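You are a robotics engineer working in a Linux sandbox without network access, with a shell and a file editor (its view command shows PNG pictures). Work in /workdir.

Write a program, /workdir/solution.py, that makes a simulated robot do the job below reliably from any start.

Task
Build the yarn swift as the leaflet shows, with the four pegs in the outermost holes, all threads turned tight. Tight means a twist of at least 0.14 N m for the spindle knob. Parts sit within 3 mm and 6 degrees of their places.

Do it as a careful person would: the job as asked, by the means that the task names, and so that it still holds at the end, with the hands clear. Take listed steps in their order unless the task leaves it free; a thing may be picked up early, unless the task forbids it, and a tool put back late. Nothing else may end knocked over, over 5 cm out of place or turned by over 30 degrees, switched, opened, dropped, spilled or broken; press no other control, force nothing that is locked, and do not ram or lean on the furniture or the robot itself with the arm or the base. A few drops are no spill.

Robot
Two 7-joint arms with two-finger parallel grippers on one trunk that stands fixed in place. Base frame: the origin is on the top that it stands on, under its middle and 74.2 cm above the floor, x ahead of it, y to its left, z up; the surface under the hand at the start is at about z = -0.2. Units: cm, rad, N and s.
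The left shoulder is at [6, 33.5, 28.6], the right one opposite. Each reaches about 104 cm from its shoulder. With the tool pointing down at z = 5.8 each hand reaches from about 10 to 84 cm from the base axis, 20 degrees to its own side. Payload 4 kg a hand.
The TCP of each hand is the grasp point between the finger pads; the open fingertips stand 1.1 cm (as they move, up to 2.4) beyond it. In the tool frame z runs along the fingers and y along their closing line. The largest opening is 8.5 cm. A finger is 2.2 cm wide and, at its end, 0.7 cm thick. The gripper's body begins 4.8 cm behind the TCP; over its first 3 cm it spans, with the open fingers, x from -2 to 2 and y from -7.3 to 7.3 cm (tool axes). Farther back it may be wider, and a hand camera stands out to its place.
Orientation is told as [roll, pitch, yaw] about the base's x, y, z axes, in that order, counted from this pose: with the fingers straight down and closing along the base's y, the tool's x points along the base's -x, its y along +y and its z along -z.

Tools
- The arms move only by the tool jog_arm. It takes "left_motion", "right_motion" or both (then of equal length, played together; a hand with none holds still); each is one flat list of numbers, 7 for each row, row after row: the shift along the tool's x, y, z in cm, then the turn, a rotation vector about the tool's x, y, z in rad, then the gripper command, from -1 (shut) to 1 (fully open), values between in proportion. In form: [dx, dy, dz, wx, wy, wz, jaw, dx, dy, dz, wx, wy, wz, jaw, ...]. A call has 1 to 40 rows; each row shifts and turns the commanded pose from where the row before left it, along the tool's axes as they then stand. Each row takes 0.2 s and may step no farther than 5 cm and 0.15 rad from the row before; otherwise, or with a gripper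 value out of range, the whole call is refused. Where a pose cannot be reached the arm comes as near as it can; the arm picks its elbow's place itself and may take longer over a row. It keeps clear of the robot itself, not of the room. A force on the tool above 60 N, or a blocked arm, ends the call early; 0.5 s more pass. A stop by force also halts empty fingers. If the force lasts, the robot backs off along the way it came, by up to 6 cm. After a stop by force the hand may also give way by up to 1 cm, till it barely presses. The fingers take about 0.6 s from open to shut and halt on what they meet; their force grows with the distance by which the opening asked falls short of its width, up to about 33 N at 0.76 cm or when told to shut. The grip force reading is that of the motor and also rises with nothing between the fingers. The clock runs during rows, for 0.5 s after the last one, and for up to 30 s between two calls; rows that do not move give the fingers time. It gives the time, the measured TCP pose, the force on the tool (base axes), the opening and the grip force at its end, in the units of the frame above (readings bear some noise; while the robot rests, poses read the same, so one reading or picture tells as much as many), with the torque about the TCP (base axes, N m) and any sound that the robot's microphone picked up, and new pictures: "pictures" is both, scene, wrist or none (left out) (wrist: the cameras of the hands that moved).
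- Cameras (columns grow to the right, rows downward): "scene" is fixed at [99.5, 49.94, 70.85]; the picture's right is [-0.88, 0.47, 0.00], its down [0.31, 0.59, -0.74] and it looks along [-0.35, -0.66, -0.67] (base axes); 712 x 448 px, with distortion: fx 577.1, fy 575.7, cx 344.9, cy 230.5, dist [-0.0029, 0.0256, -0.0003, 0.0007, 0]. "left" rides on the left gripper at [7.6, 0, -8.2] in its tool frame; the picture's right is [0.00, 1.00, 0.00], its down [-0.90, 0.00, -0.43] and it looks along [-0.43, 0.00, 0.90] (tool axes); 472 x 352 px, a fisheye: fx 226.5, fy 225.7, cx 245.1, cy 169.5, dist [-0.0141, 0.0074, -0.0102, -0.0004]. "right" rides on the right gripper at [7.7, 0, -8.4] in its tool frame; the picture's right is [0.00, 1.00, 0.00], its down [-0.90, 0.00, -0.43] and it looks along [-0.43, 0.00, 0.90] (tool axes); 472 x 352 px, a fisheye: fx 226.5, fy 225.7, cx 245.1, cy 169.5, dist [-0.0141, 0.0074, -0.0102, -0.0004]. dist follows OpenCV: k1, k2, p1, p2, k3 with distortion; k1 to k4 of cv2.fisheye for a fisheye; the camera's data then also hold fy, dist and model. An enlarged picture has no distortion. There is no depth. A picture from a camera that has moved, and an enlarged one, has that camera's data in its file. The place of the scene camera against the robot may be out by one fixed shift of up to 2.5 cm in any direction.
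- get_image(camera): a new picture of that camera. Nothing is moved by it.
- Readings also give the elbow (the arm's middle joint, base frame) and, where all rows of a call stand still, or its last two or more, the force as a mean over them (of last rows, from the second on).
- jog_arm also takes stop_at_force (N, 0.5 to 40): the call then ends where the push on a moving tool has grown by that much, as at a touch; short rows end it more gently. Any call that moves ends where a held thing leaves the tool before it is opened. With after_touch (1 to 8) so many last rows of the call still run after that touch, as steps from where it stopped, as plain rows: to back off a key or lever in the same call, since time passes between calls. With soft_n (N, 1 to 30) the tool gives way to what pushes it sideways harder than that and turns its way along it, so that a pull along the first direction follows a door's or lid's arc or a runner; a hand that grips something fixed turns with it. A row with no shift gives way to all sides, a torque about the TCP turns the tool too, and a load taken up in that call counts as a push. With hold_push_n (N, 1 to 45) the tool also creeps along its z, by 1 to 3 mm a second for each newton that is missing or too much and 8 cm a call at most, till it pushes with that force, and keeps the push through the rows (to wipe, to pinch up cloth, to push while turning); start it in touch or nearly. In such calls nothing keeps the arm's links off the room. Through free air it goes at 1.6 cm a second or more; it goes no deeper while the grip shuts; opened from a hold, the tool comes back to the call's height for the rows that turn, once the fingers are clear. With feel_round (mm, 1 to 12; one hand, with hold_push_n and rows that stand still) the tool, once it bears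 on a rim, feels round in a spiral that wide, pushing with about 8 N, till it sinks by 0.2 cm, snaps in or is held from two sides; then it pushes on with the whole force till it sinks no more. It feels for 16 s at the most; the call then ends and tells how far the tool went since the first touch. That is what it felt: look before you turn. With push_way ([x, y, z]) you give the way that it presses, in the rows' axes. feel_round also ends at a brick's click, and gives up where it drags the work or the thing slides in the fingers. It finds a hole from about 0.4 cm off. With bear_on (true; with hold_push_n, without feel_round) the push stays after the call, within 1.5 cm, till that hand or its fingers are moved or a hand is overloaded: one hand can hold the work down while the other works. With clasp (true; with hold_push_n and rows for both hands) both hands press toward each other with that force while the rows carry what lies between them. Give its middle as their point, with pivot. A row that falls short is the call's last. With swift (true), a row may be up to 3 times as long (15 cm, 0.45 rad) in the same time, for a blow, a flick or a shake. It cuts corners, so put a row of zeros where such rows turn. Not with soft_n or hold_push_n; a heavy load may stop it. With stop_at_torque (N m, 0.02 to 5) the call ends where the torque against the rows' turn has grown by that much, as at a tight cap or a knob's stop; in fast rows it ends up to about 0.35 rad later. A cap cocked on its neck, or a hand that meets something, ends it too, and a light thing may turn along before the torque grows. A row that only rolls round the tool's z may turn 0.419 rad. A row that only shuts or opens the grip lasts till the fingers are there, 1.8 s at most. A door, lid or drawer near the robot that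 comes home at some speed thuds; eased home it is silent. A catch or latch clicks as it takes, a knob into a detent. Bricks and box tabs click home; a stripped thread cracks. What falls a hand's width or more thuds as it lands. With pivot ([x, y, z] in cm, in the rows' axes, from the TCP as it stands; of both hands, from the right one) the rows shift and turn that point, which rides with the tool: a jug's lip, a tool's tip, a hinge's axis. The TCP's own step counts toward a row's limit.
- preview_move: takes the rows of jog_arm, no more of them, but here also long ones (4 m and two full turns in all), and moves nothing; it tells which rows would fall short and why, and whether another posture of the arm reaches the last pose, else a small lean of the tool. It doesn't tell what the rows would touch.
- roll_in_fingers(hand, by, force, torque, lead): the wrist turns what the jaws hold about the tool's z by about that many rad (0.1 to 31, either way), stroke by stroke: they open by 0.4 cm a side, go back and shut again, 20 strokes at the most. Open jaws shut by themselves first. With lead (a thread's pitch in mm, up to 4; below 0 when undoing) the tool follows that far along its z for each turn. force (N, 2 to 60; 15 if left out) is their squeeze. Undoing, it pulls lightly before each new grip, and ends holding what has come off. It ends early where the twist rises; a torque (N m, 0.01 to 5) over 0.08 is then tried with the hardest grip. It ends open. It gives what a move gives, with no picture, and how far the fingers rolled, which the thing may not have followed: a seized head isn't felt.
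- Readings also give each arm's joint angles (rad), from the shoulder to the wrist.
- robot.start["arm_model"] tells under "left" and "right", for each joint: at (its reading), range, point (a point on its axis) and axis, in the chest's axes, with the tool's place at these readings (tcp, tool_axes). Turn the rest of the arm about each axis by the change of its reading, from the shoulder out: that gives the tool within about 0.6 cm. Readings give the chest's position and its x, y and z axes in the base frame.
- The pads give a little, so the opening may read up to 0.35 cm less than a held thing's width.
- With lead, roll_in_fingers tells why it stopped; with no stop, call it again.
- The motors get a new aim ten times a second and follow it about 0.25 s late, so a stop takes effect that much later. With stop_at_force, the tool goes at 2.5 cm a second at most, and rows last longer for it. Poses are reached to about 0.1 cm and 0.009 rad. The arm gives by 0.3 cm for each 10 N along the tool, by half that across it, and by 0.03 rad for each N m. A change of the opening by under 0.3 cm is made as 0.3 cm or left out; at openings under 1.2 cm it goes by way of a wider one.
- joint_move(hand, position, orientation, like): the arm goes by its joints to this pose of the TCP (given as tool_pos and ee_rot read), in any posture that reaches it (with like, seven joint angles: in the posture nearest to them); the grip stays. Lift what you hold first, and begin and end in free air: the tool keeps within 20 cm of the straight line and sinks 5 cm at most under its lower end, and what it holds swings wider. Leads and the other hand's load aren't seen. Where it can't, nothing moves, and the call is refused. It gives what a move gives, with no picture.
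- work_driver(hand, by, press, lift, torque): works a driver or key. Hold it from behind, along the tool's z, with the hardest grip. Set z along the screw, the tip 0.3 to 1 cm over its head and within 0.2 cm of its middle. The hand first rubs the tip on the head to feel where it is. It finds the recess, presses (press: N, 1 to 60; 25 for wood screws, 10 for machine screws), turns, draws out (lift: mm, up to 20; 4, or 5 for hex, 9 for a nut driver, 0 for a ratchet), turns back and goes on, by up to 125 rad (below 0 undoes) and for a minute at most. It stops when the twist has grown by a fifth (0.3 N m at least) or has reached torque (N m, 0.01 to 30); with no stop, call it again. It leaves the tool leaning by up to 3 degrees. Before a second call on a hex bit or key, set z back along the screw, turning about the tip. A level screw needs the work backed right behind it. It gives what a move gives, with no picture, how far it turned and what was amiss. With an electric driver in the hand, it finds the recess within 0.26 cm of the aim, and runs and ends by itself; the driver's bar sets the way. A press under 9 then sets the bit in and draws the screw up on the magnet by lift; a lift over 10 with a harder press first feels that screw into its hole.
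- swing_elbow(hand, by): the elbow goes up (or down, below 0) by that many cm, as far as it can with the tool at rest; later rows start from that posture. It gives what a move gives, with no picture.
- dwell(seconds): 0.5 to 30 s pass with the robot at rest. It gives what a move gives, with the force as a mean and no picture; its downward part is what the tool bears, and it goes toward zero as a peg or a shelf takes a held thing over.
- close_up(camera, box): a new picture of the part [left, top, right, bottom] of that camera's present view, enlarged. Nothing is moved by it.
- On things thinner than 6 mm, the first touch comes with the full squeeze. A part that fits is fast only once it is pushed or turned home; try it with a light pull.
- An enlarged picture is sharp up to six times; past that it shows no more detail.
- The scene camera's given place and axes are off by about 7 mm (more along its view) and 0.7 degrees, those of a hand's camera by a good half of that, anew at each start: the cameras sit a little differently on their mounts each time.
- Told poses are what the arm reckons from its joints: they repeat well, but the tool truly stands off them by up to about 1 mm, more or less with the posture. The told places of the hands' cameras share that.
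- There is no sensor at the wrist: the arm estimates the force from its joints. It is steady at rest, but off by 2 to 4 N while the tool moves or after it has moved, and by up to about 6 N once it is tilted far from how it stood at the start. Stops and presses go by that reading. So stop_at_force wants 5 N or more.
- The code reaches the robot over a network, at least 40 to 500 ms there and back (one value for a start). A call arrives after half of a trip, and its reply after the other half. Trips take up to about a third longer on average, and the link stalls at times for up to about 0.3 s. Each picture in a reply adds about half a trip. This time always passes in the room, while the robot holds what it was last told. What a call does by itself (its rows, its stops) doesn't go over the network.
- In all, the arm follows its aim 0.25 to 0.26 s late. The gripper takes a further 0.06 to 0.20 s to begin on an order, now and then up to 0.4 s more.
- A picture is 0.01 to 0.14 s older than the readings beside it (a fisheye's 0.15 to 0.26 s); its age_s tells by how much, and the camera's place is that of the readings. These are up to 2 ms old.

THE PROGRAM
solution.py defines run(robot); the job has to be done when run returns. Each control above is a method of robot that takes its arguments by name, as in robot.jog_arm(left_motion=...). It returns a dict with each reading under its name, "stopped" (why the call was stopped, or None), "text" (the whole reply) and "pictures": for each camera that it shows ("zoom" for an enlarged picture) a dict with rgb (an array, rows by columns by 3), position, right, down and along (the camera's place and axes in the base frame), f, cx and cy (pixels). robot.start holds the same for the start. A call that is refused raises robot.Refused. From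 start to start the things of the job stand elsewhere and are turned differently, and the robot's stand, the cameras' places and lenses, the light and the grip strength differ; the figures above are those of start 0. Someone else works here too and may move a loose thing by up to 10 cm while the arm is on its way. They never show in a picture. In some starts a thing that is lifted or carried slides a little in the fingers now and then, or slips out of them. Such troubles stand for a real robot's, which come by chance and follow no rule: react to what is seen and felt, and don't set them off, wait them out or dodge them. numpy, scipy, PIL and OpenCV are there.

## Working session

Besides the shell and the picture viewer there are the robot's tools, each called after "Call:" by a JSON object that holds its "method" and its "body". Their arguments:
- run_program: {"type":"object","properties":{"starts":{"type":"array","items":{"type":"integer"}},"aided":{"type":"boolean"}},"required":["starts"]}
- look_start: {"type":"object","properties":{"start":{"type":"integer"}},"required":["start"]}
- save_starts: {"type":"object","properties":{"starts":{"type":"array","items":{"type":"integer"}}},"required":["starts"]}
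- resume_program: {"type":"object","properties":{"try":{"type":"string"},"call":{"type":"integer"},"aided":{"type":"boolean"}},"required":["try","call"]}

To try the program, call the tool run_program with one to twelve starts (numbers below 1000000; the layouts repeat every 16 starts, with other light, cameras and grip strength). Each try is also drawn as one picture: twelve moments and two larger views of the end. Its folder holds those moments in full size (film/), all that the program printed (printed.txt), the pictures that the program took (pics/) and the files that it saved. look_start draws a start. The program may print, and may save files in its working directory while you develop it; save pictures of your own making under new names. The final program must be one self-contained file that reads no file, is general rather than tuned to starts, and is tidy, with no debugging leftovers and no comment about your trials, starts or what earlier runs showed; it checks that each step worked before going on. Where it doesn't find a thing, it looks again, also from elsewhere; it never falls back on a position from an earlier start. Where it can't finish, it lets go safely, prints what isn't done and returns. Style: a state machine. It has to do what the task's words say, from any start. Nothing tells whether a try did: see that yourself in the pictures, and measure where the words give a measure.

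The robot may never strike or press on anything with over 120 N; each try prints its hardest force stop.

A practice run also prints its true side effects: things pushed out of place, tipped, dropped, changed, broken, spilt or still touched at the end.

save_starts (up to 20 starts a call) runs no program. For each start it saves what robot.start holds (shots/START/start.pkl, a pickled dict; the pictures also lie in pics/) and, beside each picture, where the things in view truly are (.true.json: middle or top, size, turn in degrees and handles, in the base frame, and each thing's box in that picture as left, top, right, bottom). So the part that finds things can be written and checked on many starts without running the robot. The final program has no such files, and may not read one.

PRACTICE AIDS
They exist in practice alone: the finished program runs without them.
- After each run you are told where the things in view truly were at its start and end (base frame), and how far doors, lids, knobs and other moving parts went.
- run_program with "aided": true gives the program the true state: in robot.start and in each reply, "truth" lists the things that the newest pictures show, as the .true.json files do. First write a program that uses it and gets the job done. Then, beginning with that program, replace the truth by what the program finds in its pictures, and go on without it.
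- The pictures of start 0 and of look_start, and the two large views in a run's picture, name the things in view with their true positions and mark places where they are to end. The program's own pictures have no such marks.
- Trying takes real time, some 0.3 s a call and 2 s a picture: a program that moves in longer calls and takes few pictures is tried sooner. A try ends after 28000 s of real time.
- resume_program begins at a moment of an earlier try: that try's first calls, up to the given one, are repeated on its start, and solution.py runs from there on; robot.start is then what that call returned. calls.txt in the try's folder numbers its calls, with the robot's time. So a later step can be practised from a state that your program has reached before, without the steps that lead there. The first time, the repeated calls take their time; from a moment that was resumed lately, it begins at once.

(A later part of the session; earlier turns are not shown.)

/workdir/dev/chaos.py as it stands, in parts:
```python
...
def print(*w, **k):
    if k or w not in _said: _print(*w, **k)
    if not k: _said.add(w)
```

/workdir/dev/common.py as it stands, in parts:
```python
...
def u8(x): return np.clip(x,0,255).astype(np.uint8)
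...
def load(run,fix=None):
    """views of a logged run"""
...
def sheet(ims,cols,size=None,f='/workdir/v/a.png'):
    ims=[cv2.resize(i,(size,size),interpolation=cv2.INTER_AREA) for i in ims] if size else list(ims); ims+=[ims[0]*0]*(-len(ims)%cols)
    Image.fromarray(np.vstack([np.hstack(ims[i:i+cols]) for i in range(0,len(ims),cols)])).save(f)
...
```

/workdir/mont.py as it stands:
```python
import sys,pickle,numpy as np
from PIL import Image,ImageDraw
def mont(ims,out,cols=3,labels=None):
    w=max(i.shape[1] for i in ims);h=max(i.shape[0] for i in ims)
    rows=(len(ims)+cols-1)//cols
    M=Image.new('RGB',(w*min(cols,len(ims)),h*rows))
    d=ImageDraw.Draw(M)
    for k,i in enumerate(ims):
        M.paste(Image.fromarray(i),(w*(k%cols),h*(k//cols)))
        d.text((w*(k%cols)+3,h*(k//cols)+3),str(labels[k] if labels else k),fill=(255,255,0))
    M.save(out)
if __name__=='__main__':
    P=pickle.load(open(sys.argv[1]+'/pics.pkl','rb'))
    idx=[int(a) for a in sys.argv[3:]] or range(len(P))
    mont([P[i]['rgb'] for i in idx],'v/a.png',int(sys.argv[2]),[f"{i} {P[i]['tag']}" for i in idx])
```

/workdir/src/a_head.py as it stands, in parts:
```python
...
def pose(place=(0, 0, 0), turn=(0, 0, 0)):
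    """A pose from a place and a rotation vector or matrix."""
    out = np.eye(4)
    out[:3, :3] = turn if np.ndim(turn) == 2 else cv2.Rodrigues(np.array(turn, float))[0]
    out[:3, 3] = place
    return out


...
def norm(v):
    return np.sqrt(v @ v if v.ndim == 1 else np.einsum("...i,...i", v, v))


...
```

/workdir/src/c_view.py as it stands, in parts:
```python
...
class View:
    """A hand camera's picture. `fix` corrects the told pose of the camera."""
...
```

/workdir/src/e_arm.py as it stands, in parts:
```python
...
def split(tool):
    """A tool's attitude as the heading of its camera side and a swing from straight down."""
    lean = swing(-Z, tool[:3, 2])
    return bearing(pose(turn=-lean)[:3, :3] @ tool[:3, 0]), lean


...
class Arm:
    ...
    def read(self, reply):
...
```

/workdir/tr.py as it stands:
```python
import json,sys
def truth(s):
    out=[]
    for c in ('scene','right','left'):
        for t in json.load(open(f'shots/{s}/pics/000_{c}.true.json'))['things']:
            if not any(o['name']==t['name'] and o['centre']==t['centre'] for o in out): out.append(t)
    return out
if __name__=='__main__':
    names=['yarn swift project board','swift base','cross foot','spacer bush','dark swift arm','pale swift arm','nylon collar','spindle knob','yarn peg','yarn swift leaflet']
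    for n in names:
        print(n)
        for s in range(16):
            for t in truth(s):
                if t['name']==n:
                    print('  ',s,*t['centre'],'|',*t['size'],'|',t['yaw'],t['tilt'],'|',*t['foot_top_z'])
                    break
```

Call:
{"method": "run_program", "body": {"starts": [200,201,202,203,204,205,206,207,208,209,210,211]}}

```text
start 200: the program ran to its end; ended at 945 s after 404 calls; force stops 0; side effects: none; picture: runs/037_start200/film.png
truly, at the start (base frame, cm): cross foot middle [76.6, -3.9, 0.6], turned -89.0 degrees; spacer bush middle [64.7, -0.4, 1.4], turned -126.0 degrees; dark swift arm middle [54.3, -22.2, 1.0], turned 91.0 degrees; pale swift arm middle [47.0, -10.8, 1.0], turned -94.0 degrees; nylon collar middle [62.7, -31.5, 0.5], turned 172.0 degrees; yarn peg middle [69.9, 36.3, 5.7], turned 90.0 degrees; yarn peg middle [63.3, 36.3, 5.7], turned 90.0 degrees; yarn peg middle [56.8, 36.3, 5.7], turned 90.0 degrees; yarn peg middle [50.3, 36.4, 5.7], turned 90.0 degrees; spindle knob middle [68.1, -11.0, 1.1], turned 73.0 degrees; yarn swift leaflet middle [27.4, -16.8, 12.7], turned 99.0 degrees; swift base middle [60.1, 15.7, 4.4], turned 90.0 degrees; yarn swift project board middle [60.1, 1.7, 0.5], turned 90.0 degrees
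truly, at the end (base frame, cm): cross foot middle [60.2, 15.7, 1.0], turned 180.0 degrees; spacer bush middle [60.2, 15.7, 3.2], turned 149.0 degrees; dark swift arm middle [60.2, 15.7, 5.5], turned 135.0 degrees; pale swift arm middle [47.0, -10.8, 1.0], turned -94.0 degrees; nylon collar middle [62.7, -31.5, 0.5], turned 172.0 degrees; yarn peg middle [69.9, 36.3, 5.7], turned 90.0 degrees; yarn peg middle [63.3, 36.3, 5.7], turned 90.0 degrees; yarn peg middle [56.8, 36.3, 5.7], turned 90.0 degrees; yarn peg middle [50.3, 36.4, 5.7], turned 90.0 degrees; spindle knob middle [68.1, -11.0, 1.1], turned 73.0 degrees; duster middle [42.5, 57.6, 0.6], its own corners [[48.2, 55.6, 0.4], [47.6, 63.8, -0.8], [34.4, 51.1, -0.8], [39.6, 43.9, -0.6]], 32% lying open; yarn swift project board middle [60.1, 1.7, 0.5], turned 90.0 degrees; yarn swift leaflet middle [27.4, -16.8, 12.7], turned 99.0 degrees
dark arm: it isn't in its place
dark arm: it is nowhere in sight
dark arm: it is nowhere in sight
dark arm: it is nowhere in sight
dark arm: it is nowhere in sight
dark arm: it isn't in its place
dark arm: it is nowhere in sight
dark arm: it is nowhere in sight
Not done: dark arm, pale arm, collar, knob, peg 1, peg 2, peg 3, peg 4

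start 201: the program ran to its end; ended at 1138 s after 553 calls; force stops 0; side effects: none; picture: runs/037_start201/film.png
truly, at the start (base frame, cm): cross foot middle [80.2, -20.7, 1.8], turned -56.0 degrees; spacer bush middle [65.9, -17.2, 2.2], turned 13.0 degrees; dark swift arm middle [60.0, -23.3, 1.8], turned 135.0 degrees; pale swift arm middle [54.9, -28.5, 1.8], turned 135.0 degrees; nylon collar middle [55.9, 1.1, 1.3], turned -45.0 degrees; yarn peg middle [30.7, 26.6, 6.7], turned 135.0 degrees; yarn peg middle [25.9, 21.7, 6.7], turned 135.0 degrees; yarn peg middle [21.1, 16.8, 6.7], turned 135.0 degrees; yarn peg middle [16.2, 12.0, 6.7], turned 135.0 degrees; spindle knob middle [52.0, -7.6, 1.9], turned 18.0 degrees; yarn swift leaflet middle [36.3, -39.8, 12.5], turned 130.0 degrees; swift base middle [38.9, 4.0, 5.3], turned 135.0 degrees; yarn swift project board middle [49.3, -6.4, 1.3], turned 135.0 degrees
truly, at the end (base frame, cm): cross foot middle [38.8, 3.6, 1.8], turned 44.0 degrees; spacer bush middle [38.8, 3.6, 4.1], turned 114.0 degrees; dark swift arm middle [38.8, 3.6, 6.5], turned 177.0 degrees; pale swift arm middle [38.8, 3.7, 6.5], turned -93.0 degrees; nylon collar middle [38.8, 3.6, 7.9], turned -63.0 degrees; yarn peg middle [21.2, 4.6, 11.4], turned 162.0 degrees; yarn peg middle [39.8, 21.3, 11.3], turned 102.0 degrees; yarn peg middle [37.8, -13.9, 11.4], turned 102.0 degrees; yarn peg middle [56.3, 2.7, 11.4], turned 147.0 degrees; spindle knob middle [38.8, 3.6, 9.7], turned -110.0 degrees; yarn swift leaflet middle [36.3, -39.8, 12.5], turned 130.0 degrees
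bush: it has slid too far in the fingers
The swift is built.

start 202: the program ran to its end; ended at 1101 s after 569 calls; force stops 0; side effects: none; picture: runs/037_start202/film.png
truly, at the start (base frame, cm): cross foot middle [67.4, -26.7, 1.2], turned 87.0 degrees; spacer bush middle [70.0, -3.7, 1.6], turned -48.0 degrees; dark swift arm middle [51.7, -17.7, 1.2], turned 89.0 degrees; pale swift arm middle [46.2, -20.3, 1.2], turned 87.0 degrees; nylon collar middle [61.5, -21.0, 0.7], turned -95.0 degrees; yarn peg middle [70.1, 32.0, 5.9], turned 87.0 degrees; yarn peg middle [63.6, 32.3, 5.9], turned 87.0 degrees; yarn peg middle [57.1, 32.7, 5.9], turned 87.0 degrees; yarn peg middle [50.5, 33.0, 5.9], turned 87.0 degrees; spindle knob middle [61.1, -30.0, 1.3], turned -79.0 degrees; yarn swift leaflet middle [27.9, -21.3, 11.6], turned 92.0 degrees; swift base middle [59.2, 11.8, 4.5], turned 87.0 degrees; yarn swift project board middle [58.4, -2.3, 0.7], turned 87.0 degrees; duster middle [43.9, 54.6, 0.8], its own corners [[49.5, 52.2, 0.5], [49.4, 60.4, -0.6], [35.5, 48.4, -0.6], [40.3, 41.0, -0.5]], 32% lying open
truly, at the end (base frame, cm): cross foot middle [59.5, 11.5, 1.2], turned 169.0 degrees; spacer bush middle [59.5, 11.5, 3.4], turned -55.0 degrees; dark swift arm middle [59.5, 11.5, 5.7], turned -54.0 degrees; pale swift arm middle [59.5, 11.5, 5.6], turned -144.0 degrees; nylon collar middle [59.5, 11.5, 7.1], turned -64.0 degrees; yarn peg middle [49.7, 25.2, 10.3], turned 36.0 degrees; yarn peg middle [73.2, 21.4, 10.3], turned 51.0 degrees; yarn peg middle [45.8, 1.6, 10.3], turned 36.0 degrees; yarn peg middle [69.3, -2.1, 10.3], turned 111.0 degrees; spindle knob middle [59.5, 11.5, 8.7], turned 28.0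 degrees; purple band t-shirt middle [36.7, -60.7, 3.7], its own corners (two of the hem, then the upper outer ends) [[49.7, -61.4, -0.3], [35.8, -63.1, -0.5], [47.6, -49.0, -0.6], [44.2, -67.5, -0.6]], the middle of its top edge [24.0, -57.1, -0.2], 13% lying open; duster middle [43.9, 54.6, 0.8], its own corners [[49.5, 52.2, 0.5], [49.4, 60.4, -0.6], [35.5, 48.4, -0.6], [40.3, 41.0, -0.5]], 32% lying open; yarn swift leaflet middle [27.9, -21.3, 11.6], turned 92.0 degrees
collar: stopped in row 6 (right hand): the held thing left the tool; the commanded pose is now the measured one
The swift is built.

start 203: the program ran to its end; ended at 1091 s after 550 calls; force stops 0; side effects: wj amp knob tipped; wj amp knob on the floor; picture: runs/037_start203/film.png
truly, at the start (base frame, cm): cross foot middle [69.0, -27.5, 1.1], turned 95.0 degrees; spacer bush middle [63.3, -25.4, 1.5], turned 112.0 degrees; dark swift arm middle [50.7, -5.9, 1.1], turned -84.0 degrees; pale swift arm middle [46.4, -24.3, 1.1], turned 95.0 degrees; nylon collar middle [72.8, -15.0, 0.7], turned 158.0 degrees; yarn peg middle [62.8, 32.7, 6.0], turned 95.0 degrees; yarn peg middle [56.1, 32.1, 6.0], turned 95.0 degrees; yarn peg middle [49.4, 31.4, 6.0], turned 95.0 degrees; yarn peg middle [42.7, 30.8, 6.0], turned 95.0 degrees; spindle knob middle [61.3, -15.5, 1.2], turned 126.0 degrees; yarn swift leaflet middle [25.9, -23.8, 12.3], turned 103.0 degrees; swift base middle [54.8, 10.4, 4.6], turned 95.0 degrees; yarn swift project board middle [56.1, -4.0, 0.7], turned 95.0 degrees; duster middle [33.3, 50.0, 0.7], its own corners [[39.3, 48.5, 0.4], [37.9, 56.6, -0.7], [25.9, 42.7, -0.7], [31.8, 36.1, -0.5]], 32% lying open
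truly, at the end (base frame, cm): cross foot middle [55.1, 10.5, 1.1], turned -35.0 degrees; spacer bush middle [55.1, 10.5, 3.5], turned 148.0 degrees; dark swift arm middle [55.1, 10.5, 5.8], turned 10.0 degrees; pale swift arm middle [55.1, 10.5, 5.8], turned 100.0 degrees; nylon collar middle [55.1, 10.5, 7.2], turned -139.0 degrees; yarn peg middle [52.2, 27.6, 10.6], turned 145.0 degrees; yarn peg middle [72.2, 13.5, 10.6], turned 41.0 degrees; yarn peg middle [37.9, 7.4, 10.6], turned 55.0 degrees; yarn peg middle [58.0, -6.7, 10.6], turned 10.0 degrees; spindle knob middle [55.1, 10.5, 8.9], turned 63.0 degrees; purple band t-shirt middle [43.3, -65.0, 3.6], its own corners (two of the hem, then the upper outer ends) [[56.3, -63.8, -0.3], [42.8, -67.5, -0.6], [52.4, -51.8, -0.7], [51.8, -70.6, -0.7]], the middle of its top edge [30.3, -63.3, -0.3], 13% lying open; duster middle [33.3, 50.0, 0.7], its own corners [[39.3, 48.5, 0.4], [37.9, 56.6, -0.7], [25.9, 42.7, -0.7], [31.8, 36.1, -0.5]], 32% lying open; yarn swift leaflet middle [25.9, -23.8, 12.3], turned 103.0 degrees
The swift is built.

start 204: the program ran to its end; ended at 1098 s after 608 calls; force stops 0; side effects: none; picture: runs/037_start204/film.png
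truly, at the start (base frame, cm): cross foot middle [72.8, -4.4, 1.0], turned 91.0 degrees; spacer bush middle [70.8, 11.7, 1.8], turned 38.0 degrees; dark swift arm middle [65.3, 2.8, 1.4], turned 93.0 degrees; pale swift arm middle [45.0, -1.9, 1.4], turned 85.0 degrees; nylon collar middle [59.9, -8.4, 0.9], turned 32.0 degrees; yarn peg middle [65.4, 45.3, 6.1], turned 91.0 degrees; yarn peg middle [58.8, 45.2, 6.1], turned 91.0 degrees; yarn peg middle [52.2, 45.1, 6.1], turned 91.0 degrees; yarn peg middle [45.7, 45.0, 6.1], turned 91.0 degrees; spindle knob middle [53.0, -18.4, 1.5], turned -148.0 degrees; yarn swift project board middle [56.0, 10.2, 0.9], turned 91.0 degrees; yarn swift leaflet middle [22.1, 0.6, 12.3], turned 73.0 degrees; swift base middle [55.8, 24.3, 4.8], turned 91.0 degrees
truly, at the end (base frame, cm): cross foot middle [56.1, 24.5, 1.4], turned -27.0 degrees; spacer bush middle [56.1, 24.5, 3.7], turned 102.0 degrees; dark swift arm middle [56.1, 24.6, 5.9], turned 108.0 degrees; pale swift arm middle [56.1, 24.5, 5.9], turned -162.0 degrees; nylon collar middle [56.1, 24.5, 7.3], turned 34.0 degrees; yarn peg middle [51.0, 40.7, 10.6], turned 63.0 degrees; yarn peg middle [72.1, 29.6, 10.6], turned 48.0 degrees; yarn peg middle [40.0, 19.4, 10.6], turned 63.0 degrees; yarn peg middle [61.2, 8.5, 10.6], turned 93.0 degrees; spindle knob middle [56.1, 24.5, 9.0], turned -139.0 degrees; purple band t-shirt middle [38.2, -49.5, 3.9], its own corners (two of the hem, then the upper outer ends) [[51.2, -49.4, 0.0], [37.4, -52.0, -0.3], [48.3, -37.1, -0.4], [46.2, -55.8, -0.4]], the middle of its top edge [25.3, -46.8, 0.0], 13% lying open; duster middle [37.6, 66.0, 1.0], its own corners [[43.4, 64.0, 0.8], [42.8, 72.1, -0.4], [29.7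, 59.3, -0.4], [35.0, 52.2, -0.2]], 32% lying open; swift base middle [56.1, 24.5, 4.8], turned 61.0 degrees
bush: it has slid too far in the fingers
bush: it has slid too far in the fingers
bush: it has slid too far in the fingers
The swift is built.

start 205: the program ran to its end; ended at 1012 s after 529 calls; force stops 0; side effects: none; picture: runs/037_start205/film.png
truly, at the start (base frame, cm): cross foot middle [66.9, -27.3, 1.4], turned 81.0 degrees; spacer bush middle [75.4, -10.2, 1.0], turned -83.0 degrees; dark swift arm middle [52.6, -16.5, 1.4], turned 88.0 degrees; pale swift arm middle [45.6, -16.2, 1.4], turned 88.0 degrees; nylon collar middle [62.1, 0.4, 0.9], turned 119.0 degrees; yarn peg middle [68.5, 36.2, 6.1], turned 88.0 degrees; yarn peg middle [62.0, 36.5, 6.1], turned 88.0 degrees; yarn peg middle [55.5, 36.7, 6.1], turned 88.0 degrees; yarn peg middle [49.0, 36.9, 6.1], turned 88.0 degrees; spindle knob middle [59.9, -15.4, 1.5], turned -94.0 degrees; swift base middle [58.0, 15.9, 4.7], turned 88.0 degrees; yarn swift leaflet middle [22.1, -4.1, 13.1], turned 101.0 degrees; yarn swift project board middle [57.5, 2.0, 0.9], turned 88.0 degrees; duster middle [41.9, 58.5, 1.0], its own corners [[47.6, 56.3, 0.8], [47.3, 64.4, -0.4], [33.6, 52.3, -0.4], [38.6, 44.9, -0.2]], 32% lying open
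truly, at the end (base frame, cm): cross foot middle [58.3, 15.8, 1.4], turned -3.0 degrees; dark swift arm middle [58.2, 15.8, 5.9], turned 132.0 degrees; pale swift arm middle [58.3, 15.8, 5.9], turned -138.0 degrees; nylon collar middle [58.3, 15.8, 7.2], turned 132.0 degrees; yarn peg middle [47.1, 28.3, 10.5], turned 42.0 degrees; yarn peg middle [70.8, 26.9, 10.5], turned 57.0 degrees; yarn peg middle [45.7, 4.6, 10.5], turned -18.0 degrees; yarn peg middle [69.4, 3.3, 10.5], turned 117.0 degrees; spindle knob middle [58.3, 15.8, 8.9], turned -42.0 degrees; purple band t-shirt middle [36.8, -56.8, 3.9], its own corners (two of the hem, then the upper outer ends) [[49.9, -57.4, 0.0], [35.9, -59.3, -0.3], [47.5, -45.0, -0.4], [44.5, -63.5, -0.4]], the middle of its top edge [24.1, -53.5, 0.0], 13% lying open; duster middle [41.9, 58.5, 1.0], its own corners [[47.6, 56.3, 0.8], [47.3, 64.4, -0.4], [33.6, 52.3, -0.4], [38.6, 44.9, -0.2]], 32% lying open
The swift is built.

start 206: the program ran to its end; ended at 825 s after 457 calls; force stops 0; side effects: none; picture: runs/037_start206/film.png
truly, at the start (base frame, cm): cross foot middle [68.0, -36.4, 1.6], turned 90.0 degrees; spacer bush middle [63.5, -27.3, 2.0], turned 80.0 degrees; dark swift arm middle [53.4, -31.1, 1.6], turned 90.0 degrees; pale swift arm middle [46.4, -31.1, 1.6], turned 90.0 degrees; nylon collar middle [61.3, -14.1, 1.2], turned -64.0 degrees; yarn peg middle [67.9, 22.7, 6.4], turned 90.0 degrees; yarn peg middle [61.3, 22.7, 6.4], turned 90.0 degrees; yarn peg middle [54.7, 22.8, 6.4], turned 90.0 degrees; yarn peg middle [48.1, 22.8, 6.4], turned 90.0 degrees; spindle knob middle [73.2, -27.7, 1.7], turned 34.0 degrees; yarn swift leaflet middle [27.7, -31.4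, 13.6], turned 93.0 degrees; swift base middle [57.9, 1.8, 5.0], turned 90.0 degrees; yarn swift project board middle [57.8, -12.3, 1.2], turned 90.0 degrees
truly, at the end (base frame, cm): cross foot middle [57.5, 1.5, 2.6], turned -7.0 degrees; spacer bush middle [63.5, -27.3, 2.0], turned 80.0 degrees; dark swift arm middle [53.4, -31.1, 1.6], turned 90.0 degrees; pale swift arm middle [46.4, -31.1, 1.6], turned 90.0 degrees; nylon collar middle [61.3, -14.1, 1.2], turned -64.0 degrees; yarn peg middle [67.9, 22.7, 6.4], turned 90.0 degrees; yarn peg middle [61.3, 22.7, 6.4], turned 90.0 degrees; yarn peg middle [54.7, 22.8, 6.4], turned 90.0 degrees; yarn peg middle [48.1, 22.8, 6.4], turned 90.0 degrees; spindle knob middle [73.9, -27.7, 1.5], turned 39.0 degrees; swift base middle [57.5, 1.5, 5.0], turned 84.0 degrees; yarn swift project board middle [57.8, -12.3, 1.2], turned 90.0 degrees; yarn swift leaflet middle [27.7, -31.4, 13.6], turned 93.0 degrees; purple band t-shirt middle [38.9, -71.7, 4.1], its own corners (two of the hem, then the upper outer ends) [[52.0, -71.8, 0.2], [38.2, -74.2, -0.1], [49.3, -59.5, -0.1], [46.8, -78.2, -0.1]], the middle of its top edge [26.1, -68.8, 0.3], 13% lying open
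cross foot: stopped in row 7 (right hand): the held thing left the tool; the commanded pose is now the measured one
cross foot: it doesn't sit right
cross foot: it doesn't sit right
cross foot: it doesn't sit right
cross foot: it doesn't sit right
cross foot: it doesn't sit right
cross foot: it doesn't sit right
cross foot: it doesn't sit right
cross foot: it doesn't sit right
cross foot: it doesn't sit right
cross foot: stopped in row 4 (left hand): the held thing left the tool; the commanded pose is now the measured one
cross foot: it doesn't sit right
cross foot: it doesn't sit right
cross foot: it doesn't sit right
Not done: cross foot, bush, dark arm, pale arm, collar, knob, peg 1, peg 2, peg 3, peg 4

start 207: the program ran to its end; ended at 1036 s after 533 calls; force stops 0; side effects: none; picture: runs/037_start207/film.png
truly, at the start (base frame, cm): cross foot middle [70.2, -17.9, 1.4], turned 97.0 degrees; spacer bush middle [61.4, 8.1, 1.8], turned -30.0 degrees; dark swift arm middle [54.3, -14.3, 1.4], turned 97.0 degrees; pale swift arm middle [46.9, -15.2, 1.4], turned 97.0 degrees; nylon collar middle [59.1, 2.0, 0.9], turned 162.0 degrees; yarn peg middle [62.6, 43.8, 6.3], turned 97.0 degrees; yarn peg middle [55.7, 43.0, 6.3], turned 97.0 degrees; yarn peg middle [48.8, 42.2, 6.3], turned 97.0 degrees; yarn peg middle [41.9, 41.4, 6.3], turned 97.0 degrees; spindle knob middle [59.9, -11.2, 1.5], turned -33.0 degrees; swift base middle [54.7, 20.7, 4.9], turned 97.0 degrees; yarn swift leaflet middle [19.3, -4.1, 12.9], turned 101.0 degrees; yarn swift project board middle [56.5, 5.9, 0.9], turned 97.0 degrees; duster middle [32.5, 59.5, 0.9], its own corners [[38.5, 58.1, 0.6], [37.0, 66.1, -0.5], [25.3, 52.0, -0.5], [31.3,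 45.5, -0.4]], 32% lying open
truly, at the end (base frame, cm): cross foot middle [55.0, 20.7, 1.4], turned 2.0 degrees; dark swift arm middle [55.0, 20.7, 6.1], turned 138.0 degrees; pale swift arm middle [55.0, 20.7, 6.1], turned -132.0 degrees; nylon collar middle [55.0, 20.7, 7.6], turned -113.0 degrees; yarn peg middle [41.8, 32.6, 11.1], turned 18.0 degrees; yarn peg middle [67.1, 33.9, 11.1], turned 123.0 degrees; yarn peg middle [43.0, 7.5, 11.1], turned 63.0 degrees; yarn peg middle [68.2, 8.7, 11.1], turned 108.0 degrees; spindle knob middle [55.0, 20.7, 9.4], turned 2.0 degrees; purple band t-shirt middle [44.9, -55.3, 3.8], its own corners (two of the hem, then the upper outer ends) [[57.9, -53.9, -0.2], [44.4, -57.8, -0.4], [53.7, -42.0, -0.5], [53.5, -60.8, -0.5]], the middle of its top edge [31.8, -53.9, -0.1], 13% lying open; duster middle [32.5, 59.5, 0.9], its own corners [[38.5, 58.1, 0.6], [37.0, 66.1, -0.5], [25.3, 52.0, -0.5], [31.3, 45.5, -0.4]], 32% lying open
The swift is built.

start 208: the program ran to its end; ended at 1018 s after 517 calls; force stops 0; side effects: none; picture: runs/037_start208/film.png
truly, at the start (base frame, cm): cross foot middle [76.2, -40.5, 1.6], turned 97.0 degrees; spacer bush middle [70.6, -10.2, 2.1], turned -25.0 degrees; dark swift arm middle [51.5, -20.7, 1.7], turned 90.0 degrees; pale swift arm middle [44.9, -25.6, 1.7], turned 94.0 degrees; nylon collar middle [68.0, -24.9, 1.2], turned -100.0 degrees; yarn peg middle [65.9, 24.7, 6.6], turned 93.0 degrees; yarn peg middle [59.1, 24.3, 6.6], turned 93.0 degrees; yarn peg middle [52.2, 23.9, 6.6], turned 93.0 degrees; yarn peg middle [45.4, 23.5, 6.6], turned 93.0 degrees; spindle knob middle [60.9, -38.3, 1.8], turned -6.0 degrees; yarn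 swift leaflet middle [24.7, -30.4, 12.9], turned 85.0 degrees; swift base middle [56.9, 2.5, 5.2], turned 93.0 degrees; yarn swift project board middle [57.8, -12.2, 1.2], turned 93.0 degrees
truly, at the end (base frame, cm): cross foot middle [57.0, 2.4, 1.7], turned -177.0 degrees; spacer bush middle [57.0, 2.4, 4.1], turned -1.0 degrees; dark swift arm middle [57.0, 2.4, 6.4], turned -42.0 degrees; pale swift arm middle [57.0, 2.4, 6.4], turned 48.0 degrees; nylon collar middle [57.0, 2.4, 7.9], turned -74.0 degrees; yarn peg middle [68.6, 15.5, 11.3], turned 78.0 degrees; yarn peg middle [43.9, 14.1, 11.3], turned 154.0 degrees; yarn peg middle [70.1, -9.3, 11.3], turned 109.0 degrees; yarn peg middle [45.3, -10.8, 11.3], turned 19.0 degrees; spindle knob middle [57.0, 2.4, 9.6], turned -14.0 degrees; duster middle [36.9, 42.6, 1.3], its own corners [[42.8, 40.9, 1.0], [41.7, 49.1, -0.2], [29.2, 35.6, -0.2], [34.9, 28.7, 0.0]], 32% lying open; purple band t-shirt middle [42.9, -72.7, 4.1], its own corners (two of the hem, then the upper outer ends) [[55.9, -71.9, 0.2], [42.2, -75.2, -0.1], [52.4, -59.8, -0.1], [51.1, -78.6, -0.1]], the middle of its top edge [29.9, -70.6, 0.3], 13% lying open; yarn swift leaflet middle [24.7, -30.4, 12.9], turned 85.0 degrees
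cross foot: stopped in row 4 (right hand): the held thing left the tool; the commanded pose is now the measured one
The swift is built.

start 209: the program ran to its end; ended at 966 s after 512 calls; force stops 0; side effects: none; picture: runs/037_start209/film.png
truly, at the start (base frame, cm): cross foot middle [69.9, -28.3, 1.2], turned 78.0 degrees; spacer bush middle [56.2, -13.5, 1.5], turned -63.0 degrees; dark swift arm middle [50.8, -20.2, 1.2], turned 86.0 degrees; pale swift arm middle [43.7, -19.7, 1.2], turned 86.0 degrees; nylon collar middle [56.9, -6.3, 0.7], turned -49.0 degrees; yarn peg middle [68.7, 32.6, 5.9], turned 86.0 degrees; yarn peg middle [62.1, 33.0, 5.9], turned 86.0 degrees; yarn peg middle [55.5, 33.5, 5.9], turned 86.0 degrees; yarn peg middle [49.0, 34.0, 5.9], turned 86.0 degrees; spindle knob middle [72.1, -11.0, 1.0], turned 67.0 degrees; swift base middle [57.4, 12.4, 4.5], turned 86.0 degrees; yarn swift leaflet middle [23.3, -4.4, 12.8], turned 90.0 degrees; yarn swift project board middle [56.4, -1.7, 0.7], turned 86.0 degrees; duster middle [42.7, 55.3, 0.8], its own corners [[48.3, 52.9, 0.5], [48.3, 61.1, -0.7], [34.2, 49.4, -0.7], [38.9, 41.8, -0.5]], 32% lying open
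truly, at the end (base frame, cm): cross foot middle [57.7, 12.3, 1.2], turned -12.0 degrees; spacer bush middle [57.7, 12.3, 3.4], turned 51.0 degrees; dark swift arm middle [57.7, 12.3, 5.7], turned 124.0 degrees; pale swift arm middle [57.7, 12.3, 5.7], turned 34.0 degrees; nylon collar middle [57.7, 12.3, 7.1], turned -40.0 degrees; yarn peg middle [48.2, 26.3, 10.4], turned 124.0 degrees; yarn peg middle [71.7, 21.8, 10.4], turned 50.0 degrees; yarn peg middle [43.7, 2.7, 10.4], turned 34.0 degrees; yarn peg middle [67.2, -1.7, 10.4], turned 109.0 degrees; spindle knob middle [57.7, 12.3, 8.8], turned 60.0 degrees; duster middle [42.7, 55.3, 0.8], its own corners [[48.3, 52.9, 0.5], [48.3, 61.1, -0.7], [34.2, 49.4, -0.7], [38.9, 41.8, -0.5]], 32% lying open; purple band t-shirt middle [33.7, -59.8, 3.6], its own corners (two of the hem, then the upper outer ends) [[46.7, -60.7, -0.3], [32.7, -62.2, -0.6], [44.8, -48.3, -0.6], [41.1, -66.7, -0.6]], the middle of its top edge [21.1, -56.0, -0.2], 13% lying open
The swift is built.

start 210: the program ran to its end; ended at 1158 s after 596 calls; force stops 0; side effects: none; picture: runs/037_start210/film.png
truly, at the start (base frame, cm): cross foot middle [67.6, -18.8, 1.1], turned 92.0 degrees; spacer bush middle [53.0, -23.0, 1.4], turned 92.0 degrees; dark swift arm middle [53.4, 5.9, 1.1], turned 85.0 degrees; pale swift arm middle [46.0, -12.6, 1.1], turned 85.0 degrees; nylon collar middle [64.6, 7.2, 0.6], turned 50.0 degrees; yarn peg middle [71.4, 39.5, 5.8], turned 85.0 degrees; yarn peg middle [64.8, 40.0, 5.8], turned 85.0 degrees; yarn peg middle [58.3, 40.5, 5.8], turned 85.0 degrees; yarn peg middle [51.7, 41.1, 5.8], turned 85.0 degrees; spindle knob middle [59.2, -13.2, 1.2], turned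 -66.0 degrees; yarn swift leaflet middle [22.7, -3.9, 12.0], turned 77.0 degrees; yarn swift project board middle [58.8, 5.3, 0.6], turned 85.0 degrees; swift base middle [59.9, 19.4, 4.4], turned 85.0 degrees; duster middle [45.6, 62.4, 0.7], its own corners [[51.2, 59.9, 0.4], [51.3, 68.1, -0.8], [37.1, 56.5, -0.8], [41.7, 48.9, -0.6]], 32% lying open
truly, at the end (base frame, cm): cross foot middle [60.0, 19.3, 1.1], turned -3.0 degrees; dark swift arm middle [60.0, 19.3, 5.6], turned -49.0 degrees; pale swift arm middle [60.0, 19.3, 5.6], turned -139.0 degrees; nylon collar middle [60.0, 19.3, 7.0], turned 56.0 degrees; yarn peg middle [72.9, 30.4, 10.3], turned 71.0 degrees; yarn peg middle [48.9, 32.1, 10.3], turned 101.0 degrees; yarn peg middle [71.1, 6.5, 10.3], turned 25.0 degrees; yarn peg middle [47.2, 8.2, 10.3], turned 56.0 degrees; spindle knob middle [60.0, 19.3, 8.7], turned 152.0 degrees; purple band t-shirt middle [35.5, -52.6, 3.5], its own corners (two of the hem, then the upper outer ends) [[48.6, -53.7, -0.4], [34.6, -55.0, -0.7], [46.8, -41.2, -0.7], [42.9, -59.6, -0.7]], the middle of its top edge [23.0, -48.7, -0.3], 13% lying open; duster middle [45.6, 62.4, 0.7], its own corners [[51.2, 59.9, 0.4], [51.3, 68.1, -0.8], [37.1, 56.5, -0.8], [41.7, 48.9, -0.6]], 32% lying open
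dark arm: stopped in row 17 (left hand): the held thing left the tool; the commanded pose is now the measured one
collar: it is no longer where it was
knob: stopped in row 12 (left hand): the held thing left the tool; the commanded pose is now the measured one
The swift is built.

start 211: the program ran to its end; ended at 1152 s after 538 calls; force stops 0; side effects: none; picture: runs/037_start211/film.png
truly, at the start (base frame, cm): cross foot middle [68.8, -16.7, 0.9], turned 87.0 degrees; spacer bush middle [60.3, -7.8, 1.3], turned 76.0 degrees; dark swift arm middle [54.5, -10.9, 0.9], turned 87.0 degrees; pale swift arm middle [47.5, -10.6, 0.9], turned 87.0 degrees; nylon collar middle [60.2, -1.5, 0.5], turned 123.0 degrees; yarn peg middle [71.2, 42.1, 5.6], turned 87.0 degrees; yarn peg middle [64.6, 42.4, 5.6], turned 87.0 degrees; yarn peg middle [58.0, 42.8, 5.6], turned 87.0 degrees; yarn peg middle [51.5, 43.1, 5.6], turned 87.0 degrees; spindle knob middle [61.1, -23.2, 1.0], turned -4.0 degrees; yarn swift leaflet middle [25.7, -4.8, 13.1], turned 80.0 degrees; swift base middle [60.3, 21.8, 4.3], turned 87.0 degrees; yarn swift project board middle [59.7, 7.7, 0.5], turned 87.0 degrees
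truly, at the end (base frame, cm): cross foot middle [60.6, 21.8, 0.9], turned -2.0 degrees; dark swift arm middle [60.6, 21.8, 5.4], turned 132.0 degrees; pale swift arm middle [60.6, 21.8, 5.4], turned -138.0 degrees; nylon collar middle [60.6, 21.8, 6.8], turned 125.0 degrees; yarn peg middle [49.4, 34.4, 10.1], turned 56.0 degrees; yarn peg middle [73.2, 33.0, 10.1], turned 56.0 degrees; yarn peg middle [48.0, 10.6, 10.1], turned -18.0 degrees; yarn peg middle [71.8, 9.2, 10.1], turned 12.0 degrees; spindle knob middle [60.6, 21.8, 8.5], turned 75.0 degrees; purple band t-shirt middle [38.3, -50.9, 3.4], its own corners (two of the hem, then the upper outer ends) [[51.4, -51.6, -0.5], [37.5, -53.3, -0.8], [49.2, -39.1, -0.8], [45.9, -57.7, -0.8]], the middle of its top edge [25.7, -47.4, -0.4], 13% lying open; duster middle [44.7, 64.4, 0.6], its own corners [[50.4, 62.1, 0.3], [50.2, 70.3, -0.9], [36.3, 58.2, -0.9], [41.2, 50.8, -0.7]], 32% lying open
cross foot: it is no longer where it was
The swift is built.
```

```bash
cd /workdir; ls runs/037_start200/pics | grep -c png; ls runs/037_start200/pics | grep png | head -150 | tr '\n' ' '; sed -n '1,5p' runs/037_start200/calls.txt
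```

```text
171
000_left.png 000_right.png 000_scene.png 003_left.png 006_right.png 010_left.png 013_left.png 015_left.png 018_left.png 020_left.png 024_right.png 027_right.png 029_right.png 032_right.png 034_right.png 037_right.png 039_right.png 042_right.png 045_zoom.png 047_zoom.png 050_zoom.png 052_zoom.png 055_zoom.png 057_zoom.png 061_zoom.png 063_zoom.png 066_zoom.png 068_zoom.png 071_zoom.png 073_zoom.png 076_zoom.png 078_zoom.png 081_zoom.png 083_zoom.png 087_zoom.png 089_zoom.png 094_right.png 101_zoom.png 108_zoom.png 110_zoom.png 113_zoom.png 115_zoom.png 117_right.png 124_zoom.png 126_zoom.png 131_zoom.png 137_zoom.png 139_zoom.png 141_zoom.png 144_zoom.png 146_zoom.png 148_zoom.png 152_left.png 160_zoom.png 162_zoom.png 166_zoom.png 172_zoom.png 174_zoom.png 176_zoom.png 178_zoom.png 181_zoom.png 183_zoom.png 185_left.png 189_zoom.png 191_zoom.png 194_zoom.png 196_zoom.png 198_zoom.png 201_zoom.png 203_right.png 205_zoom.png 207_zoom.png 209_zoom.png 212_zoom.png 218_left.png 225_zoom.png 227_zoom.png 231_zoom.png 237_zoom.png 239_zoom.png 241_zoom.png 243_zoom.png 245_zoom.png 247_zoom.png 250_left.png 252_left.png 254_left.png 256_left.png 258_left.png 261_left.png 263_left.png 265_left.png 267_left.png 269_zoom.png 272_zoom.png 274_zoom.png 276_zoom.png 278_left.png 280_left.png 282_left.png 285_left.png 287_left.png 289_left.png 291_left.png 293_left.png 296_left.png 298_zoom.png 300_zoom.png 302_zoom.png 304_zoom.png 306_left.png 308_left.png 311_left.png 313_left.png 315_left.png 317_left.png 319_left.png 321_left.png 324_left.png 326_zoom.png 328_zoom.png 330_zoom.png 332_zoom.png 334_left.png 336_left.png 338_left.png 341_left.png 343_left.png 345_left.png 347_left.png 349_left.png 353_right.png 355_zoom.png 357_zoom.png 359_zoom.png 361_zoom.png 364_left.png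 371_zoom.png 373_zoom.png 377_zoom.png 382_zoom.png 384_zoom.png 388_zoom.png 393_zoom.png 396_zoom.png 398_zoom.png 400_zoom.png 402_zoom.png 404_zoom.png 406_left.png 1 5.7 s jog_arm
2 6.1 s get_image
3 12.1 s jog_arm
4 12.5 s get_image
5 17.2 s jog_arm
```

View /workdir/runs/037_start206/film.png

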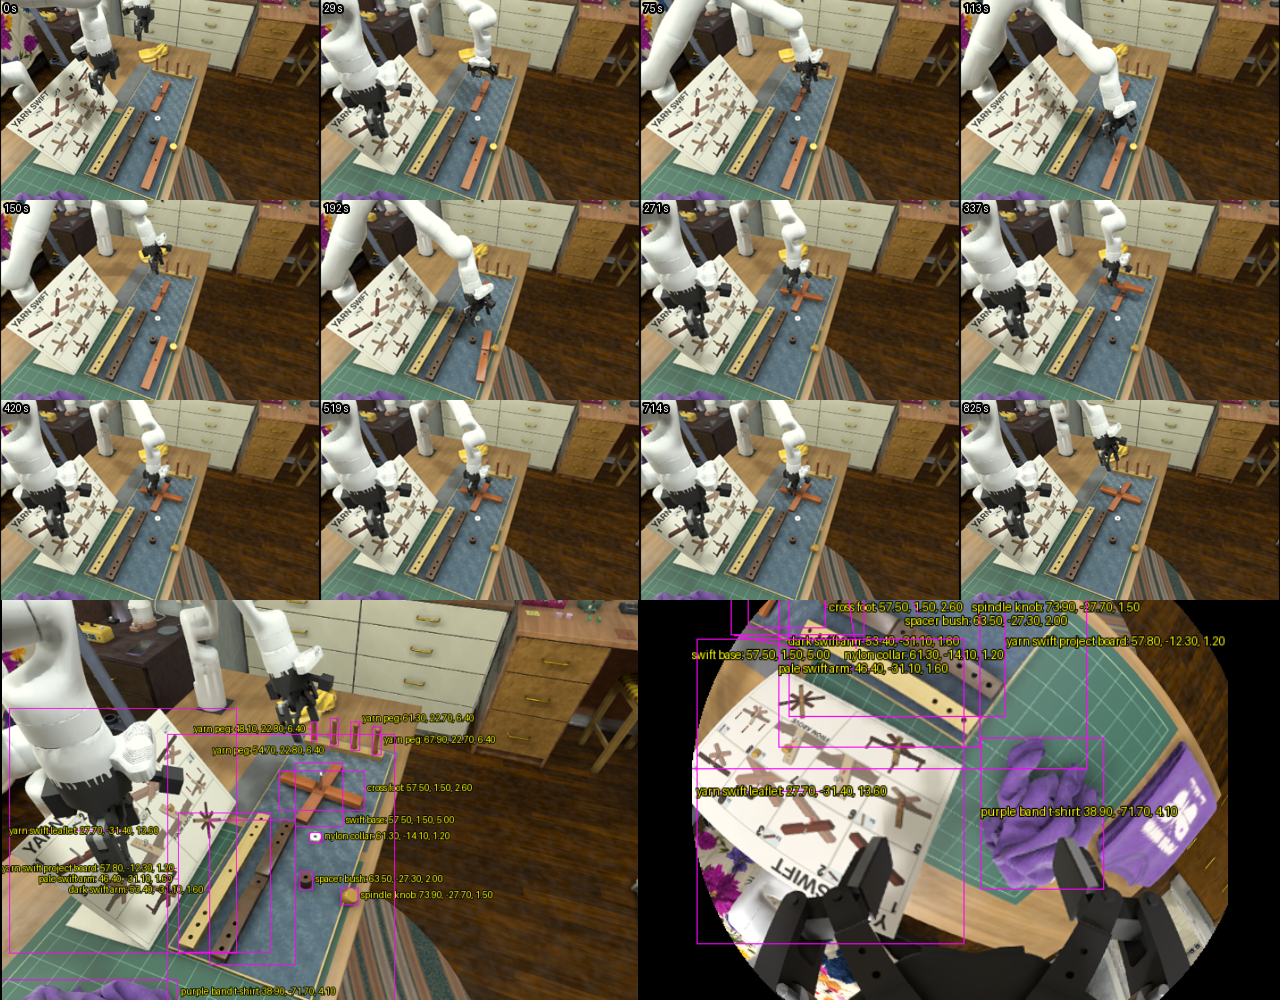

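```bash
cd /workdir && python3 - <<'E'
exec(open('/workdir/dev/common.py').read())
ims=[np.array(Image.open(f'runs/037_start200/pics/{n}_zoom.png').convert('RGB')) for n in ('050','209','225','237','239','245')]
print([i.shape for i in ims])
sheet(ims,3,480)
E
```

```text
[(472, 472, 3), (472, 472, 3), (472, 472, 3), (472, 472, 3), (472, 472, 3), (472, 472, 3)]
```

View /workdir/v/a.png

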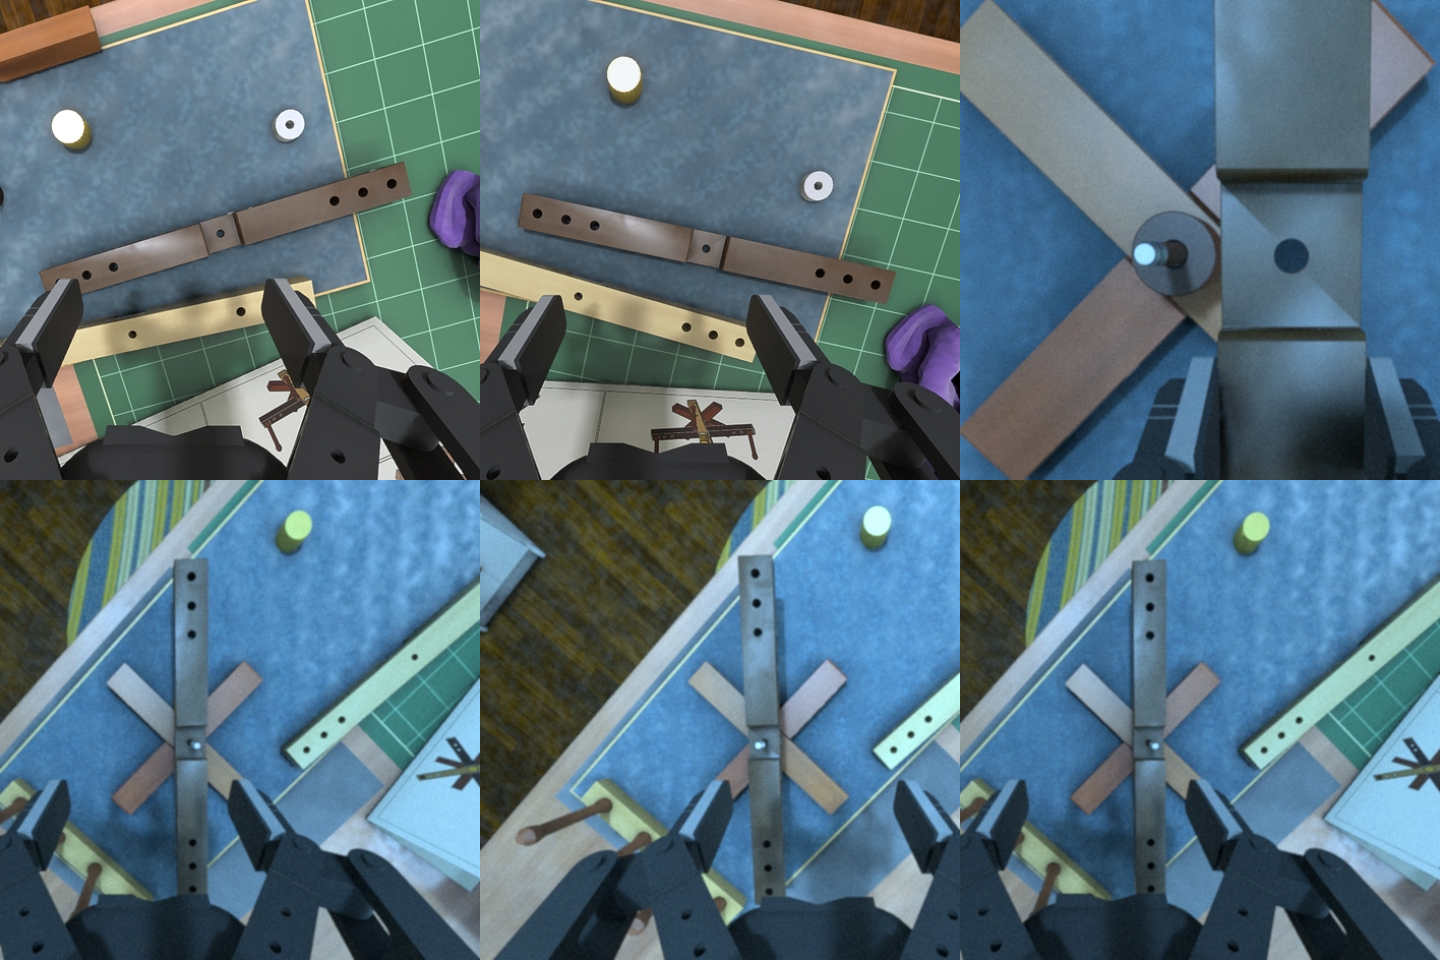

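```bash
cd /workdir && ls shots | wc -l; ls runs | wc -l; df -h . | tail -1; cat > dev/t43.py <<'E'
exec(open('/workdir/dev/common.py').read())
import os
seen={}
for d in sorted(glob.glob('runs/*_start*'))+sorted(glob.glob('shots/*')):
    st=d.split('start')[-1].split('/')[-1]
    if not st.isdigit() or st in seen: continue
    fs=[glob.glob(f'{d}/pics/000_{h}.png') for h in('left','right')]
    if all(fs): seen[st]=[f[0] for f in fs]
print(len(seen))
pickle.dump(seen,open('dev/firsts.pkl','wb'))
ims=[np.array(Image.open(f).convert('RGB')) for st in ('200','201','203') for f in seen[st]]
sheet(ims,2)
E
python3 dev/t43.py
```

```text
36
120
/dev/vda        252G   14G   69G  17% /
89
```

View /workdir/v/a.png

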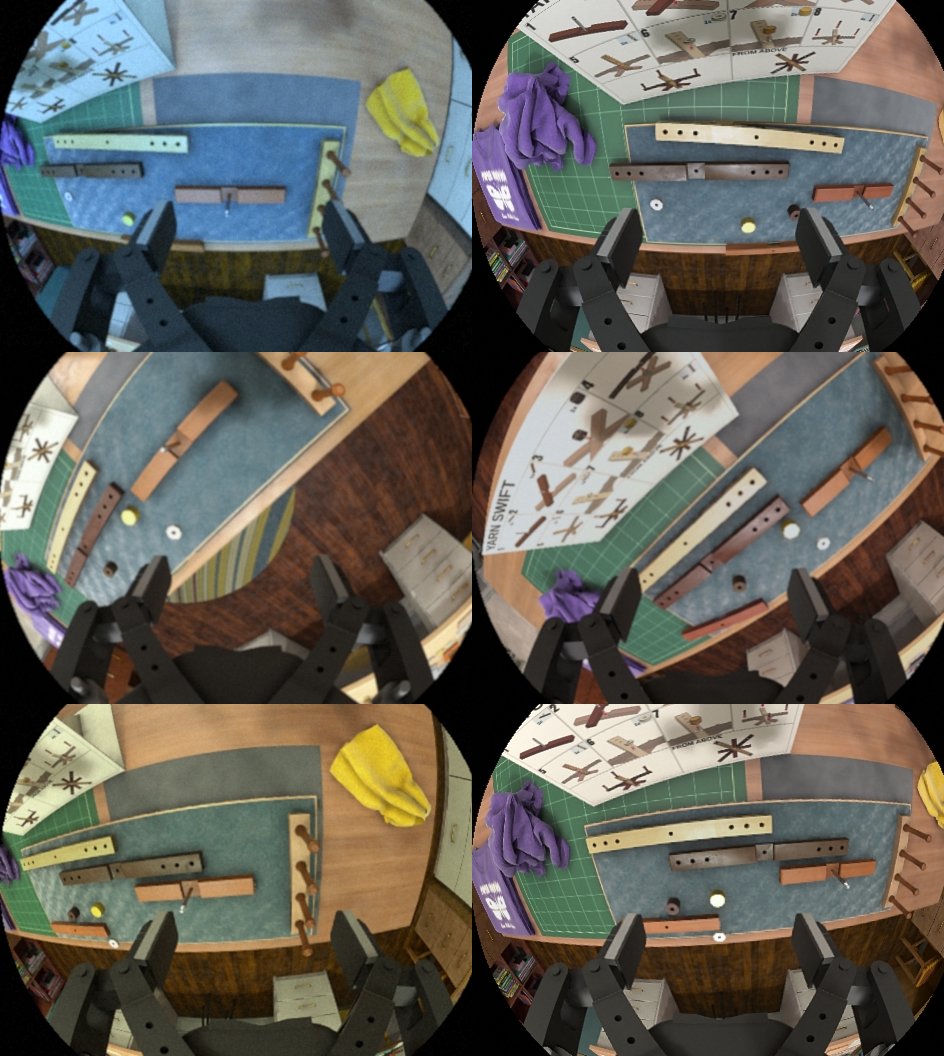

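```bash
cd /workdir && ls runs/037_start200/pics | head -5; cat runs/037_start200/pics/000_left.json; cat runs/037_start200/pics/237_zoom.json; cat > dev/t44.py <<'E'
exec(open('/workdir/dev/common.py').read())
seen=pickle.load(open('dev/firsts.pkl','rb'))
MOUNT=pose((7.65,0,-8.3),np.column_stack([[0,1,0],[-.902,0,-.431],[-.431,0,.902]]))
def pic(f):
    p=json.load(open(f[:-3]+'json')); p['rgb']=np.array(Image.open(f).convert('RGB')); return p
def handview(f,gap=8.5):
    p=pic(f); v=View(p,np.eye(4),np.eye(4),gap); v.tool=v.told@inverse(MOUNT); return v
def cast(v):
    m=cv2.erode(1-v.open_area,np.ones((13,13)))>0
    px=v.rgb[m]; return px
if __name__=='__main__':
  R=[]
  for st,fs in seen.items():
    for f in fs:
        v=handview(f); px=cast(v); l=np.log(px+8); med=np.median(px,0)
        R.append((int(st),np.median(l[:,0]-l[:,1]),np.median(l[:,1]-l[:,2]),med.mean()))
  R=np.array(R); print(np.percentile(R[:,1:],[0,1,5,25,50,75,95,99,100],axis=0))
  print(R[np.argsort(-norm(R[:,1:3]-np.median(R[:,1:3],0)))[:16]])
  v=handview(seen['200'][0]); m=cv2.erode(1-v.open_area,np.ones((13,13)))>0; im=u8(v.rgb); im[m,0]=200; sheet([im],1)
E
python3 dev/t44.py
```

```text
000_left.json
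000_left.png
000_right.json
000_right.png
000_scene.json
{"position": [34.16, 19.38, 42.09], "right": [-0.0007, 1.0, -0.0013], "down": [0.903, 0.0012, 0.4297], "along": [0.4297, -0.0008, -0.903], "f": 226.5, "cx": 245.1, "cy": 169.5, "fy": 225.7, "dist": [-0.0141, 0.0074, -0.0102, -0.0004], "model": "fisheye", "age_s": 0.259}{"position": [65.23, 17.26, 30.74], "right": [-0.7254, -0.6883, -0.0018], "down": [-0.6853, 0.7219, 0.096], "along": [-0.0648, 0.0709, -0.9954], "f": 227.8, "cx": 141.4, "cy": 261.1, "age_s": 0.253}[[-0.288 -0.162 27.   ]
 [-0.075 -0.023 31.207]
 [-0.048  0.022 35.283]
 [ 0.027  0.074 40.667]
 [ 0.057  0.108 45.667]
 [ 0.086  0.136 50.   ]
 [ 0.126  0.208 56.667]
 [ 0.163  0.225 63.253]
 [ 0.241  0.251 68.333]]
[[200.     -0.288  -0.162  43.333]
 [ 33.     -0.098   0.     52.   ]
 [207.      0.241   0.15   38.333]
 [ 44.     -0.05   -0.019  49.   ]
 [ 65.      0.165   0.218  33.   ]
 [ 43.      0.076   0.251  47.   ]
 [204.      0.031  -0.034  51.   ]
 [ 72.     -0.059   0.036  39.333]
 [203.      0.032   0.231  42.333]
 [ 76.     -0.068   0.1    49.667]
 [ 14.     -0.063   0.073  51.   ]
 [ 77.      0.      0.     50.667]
 [ 80.      0.018   0.223  40.667]
 [ 43.      0.108   0.218  38.667]
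 [ 77.     -0.051   0.06   35.   ]
 [ 31.      0.101   0.218  40.   ]]
```

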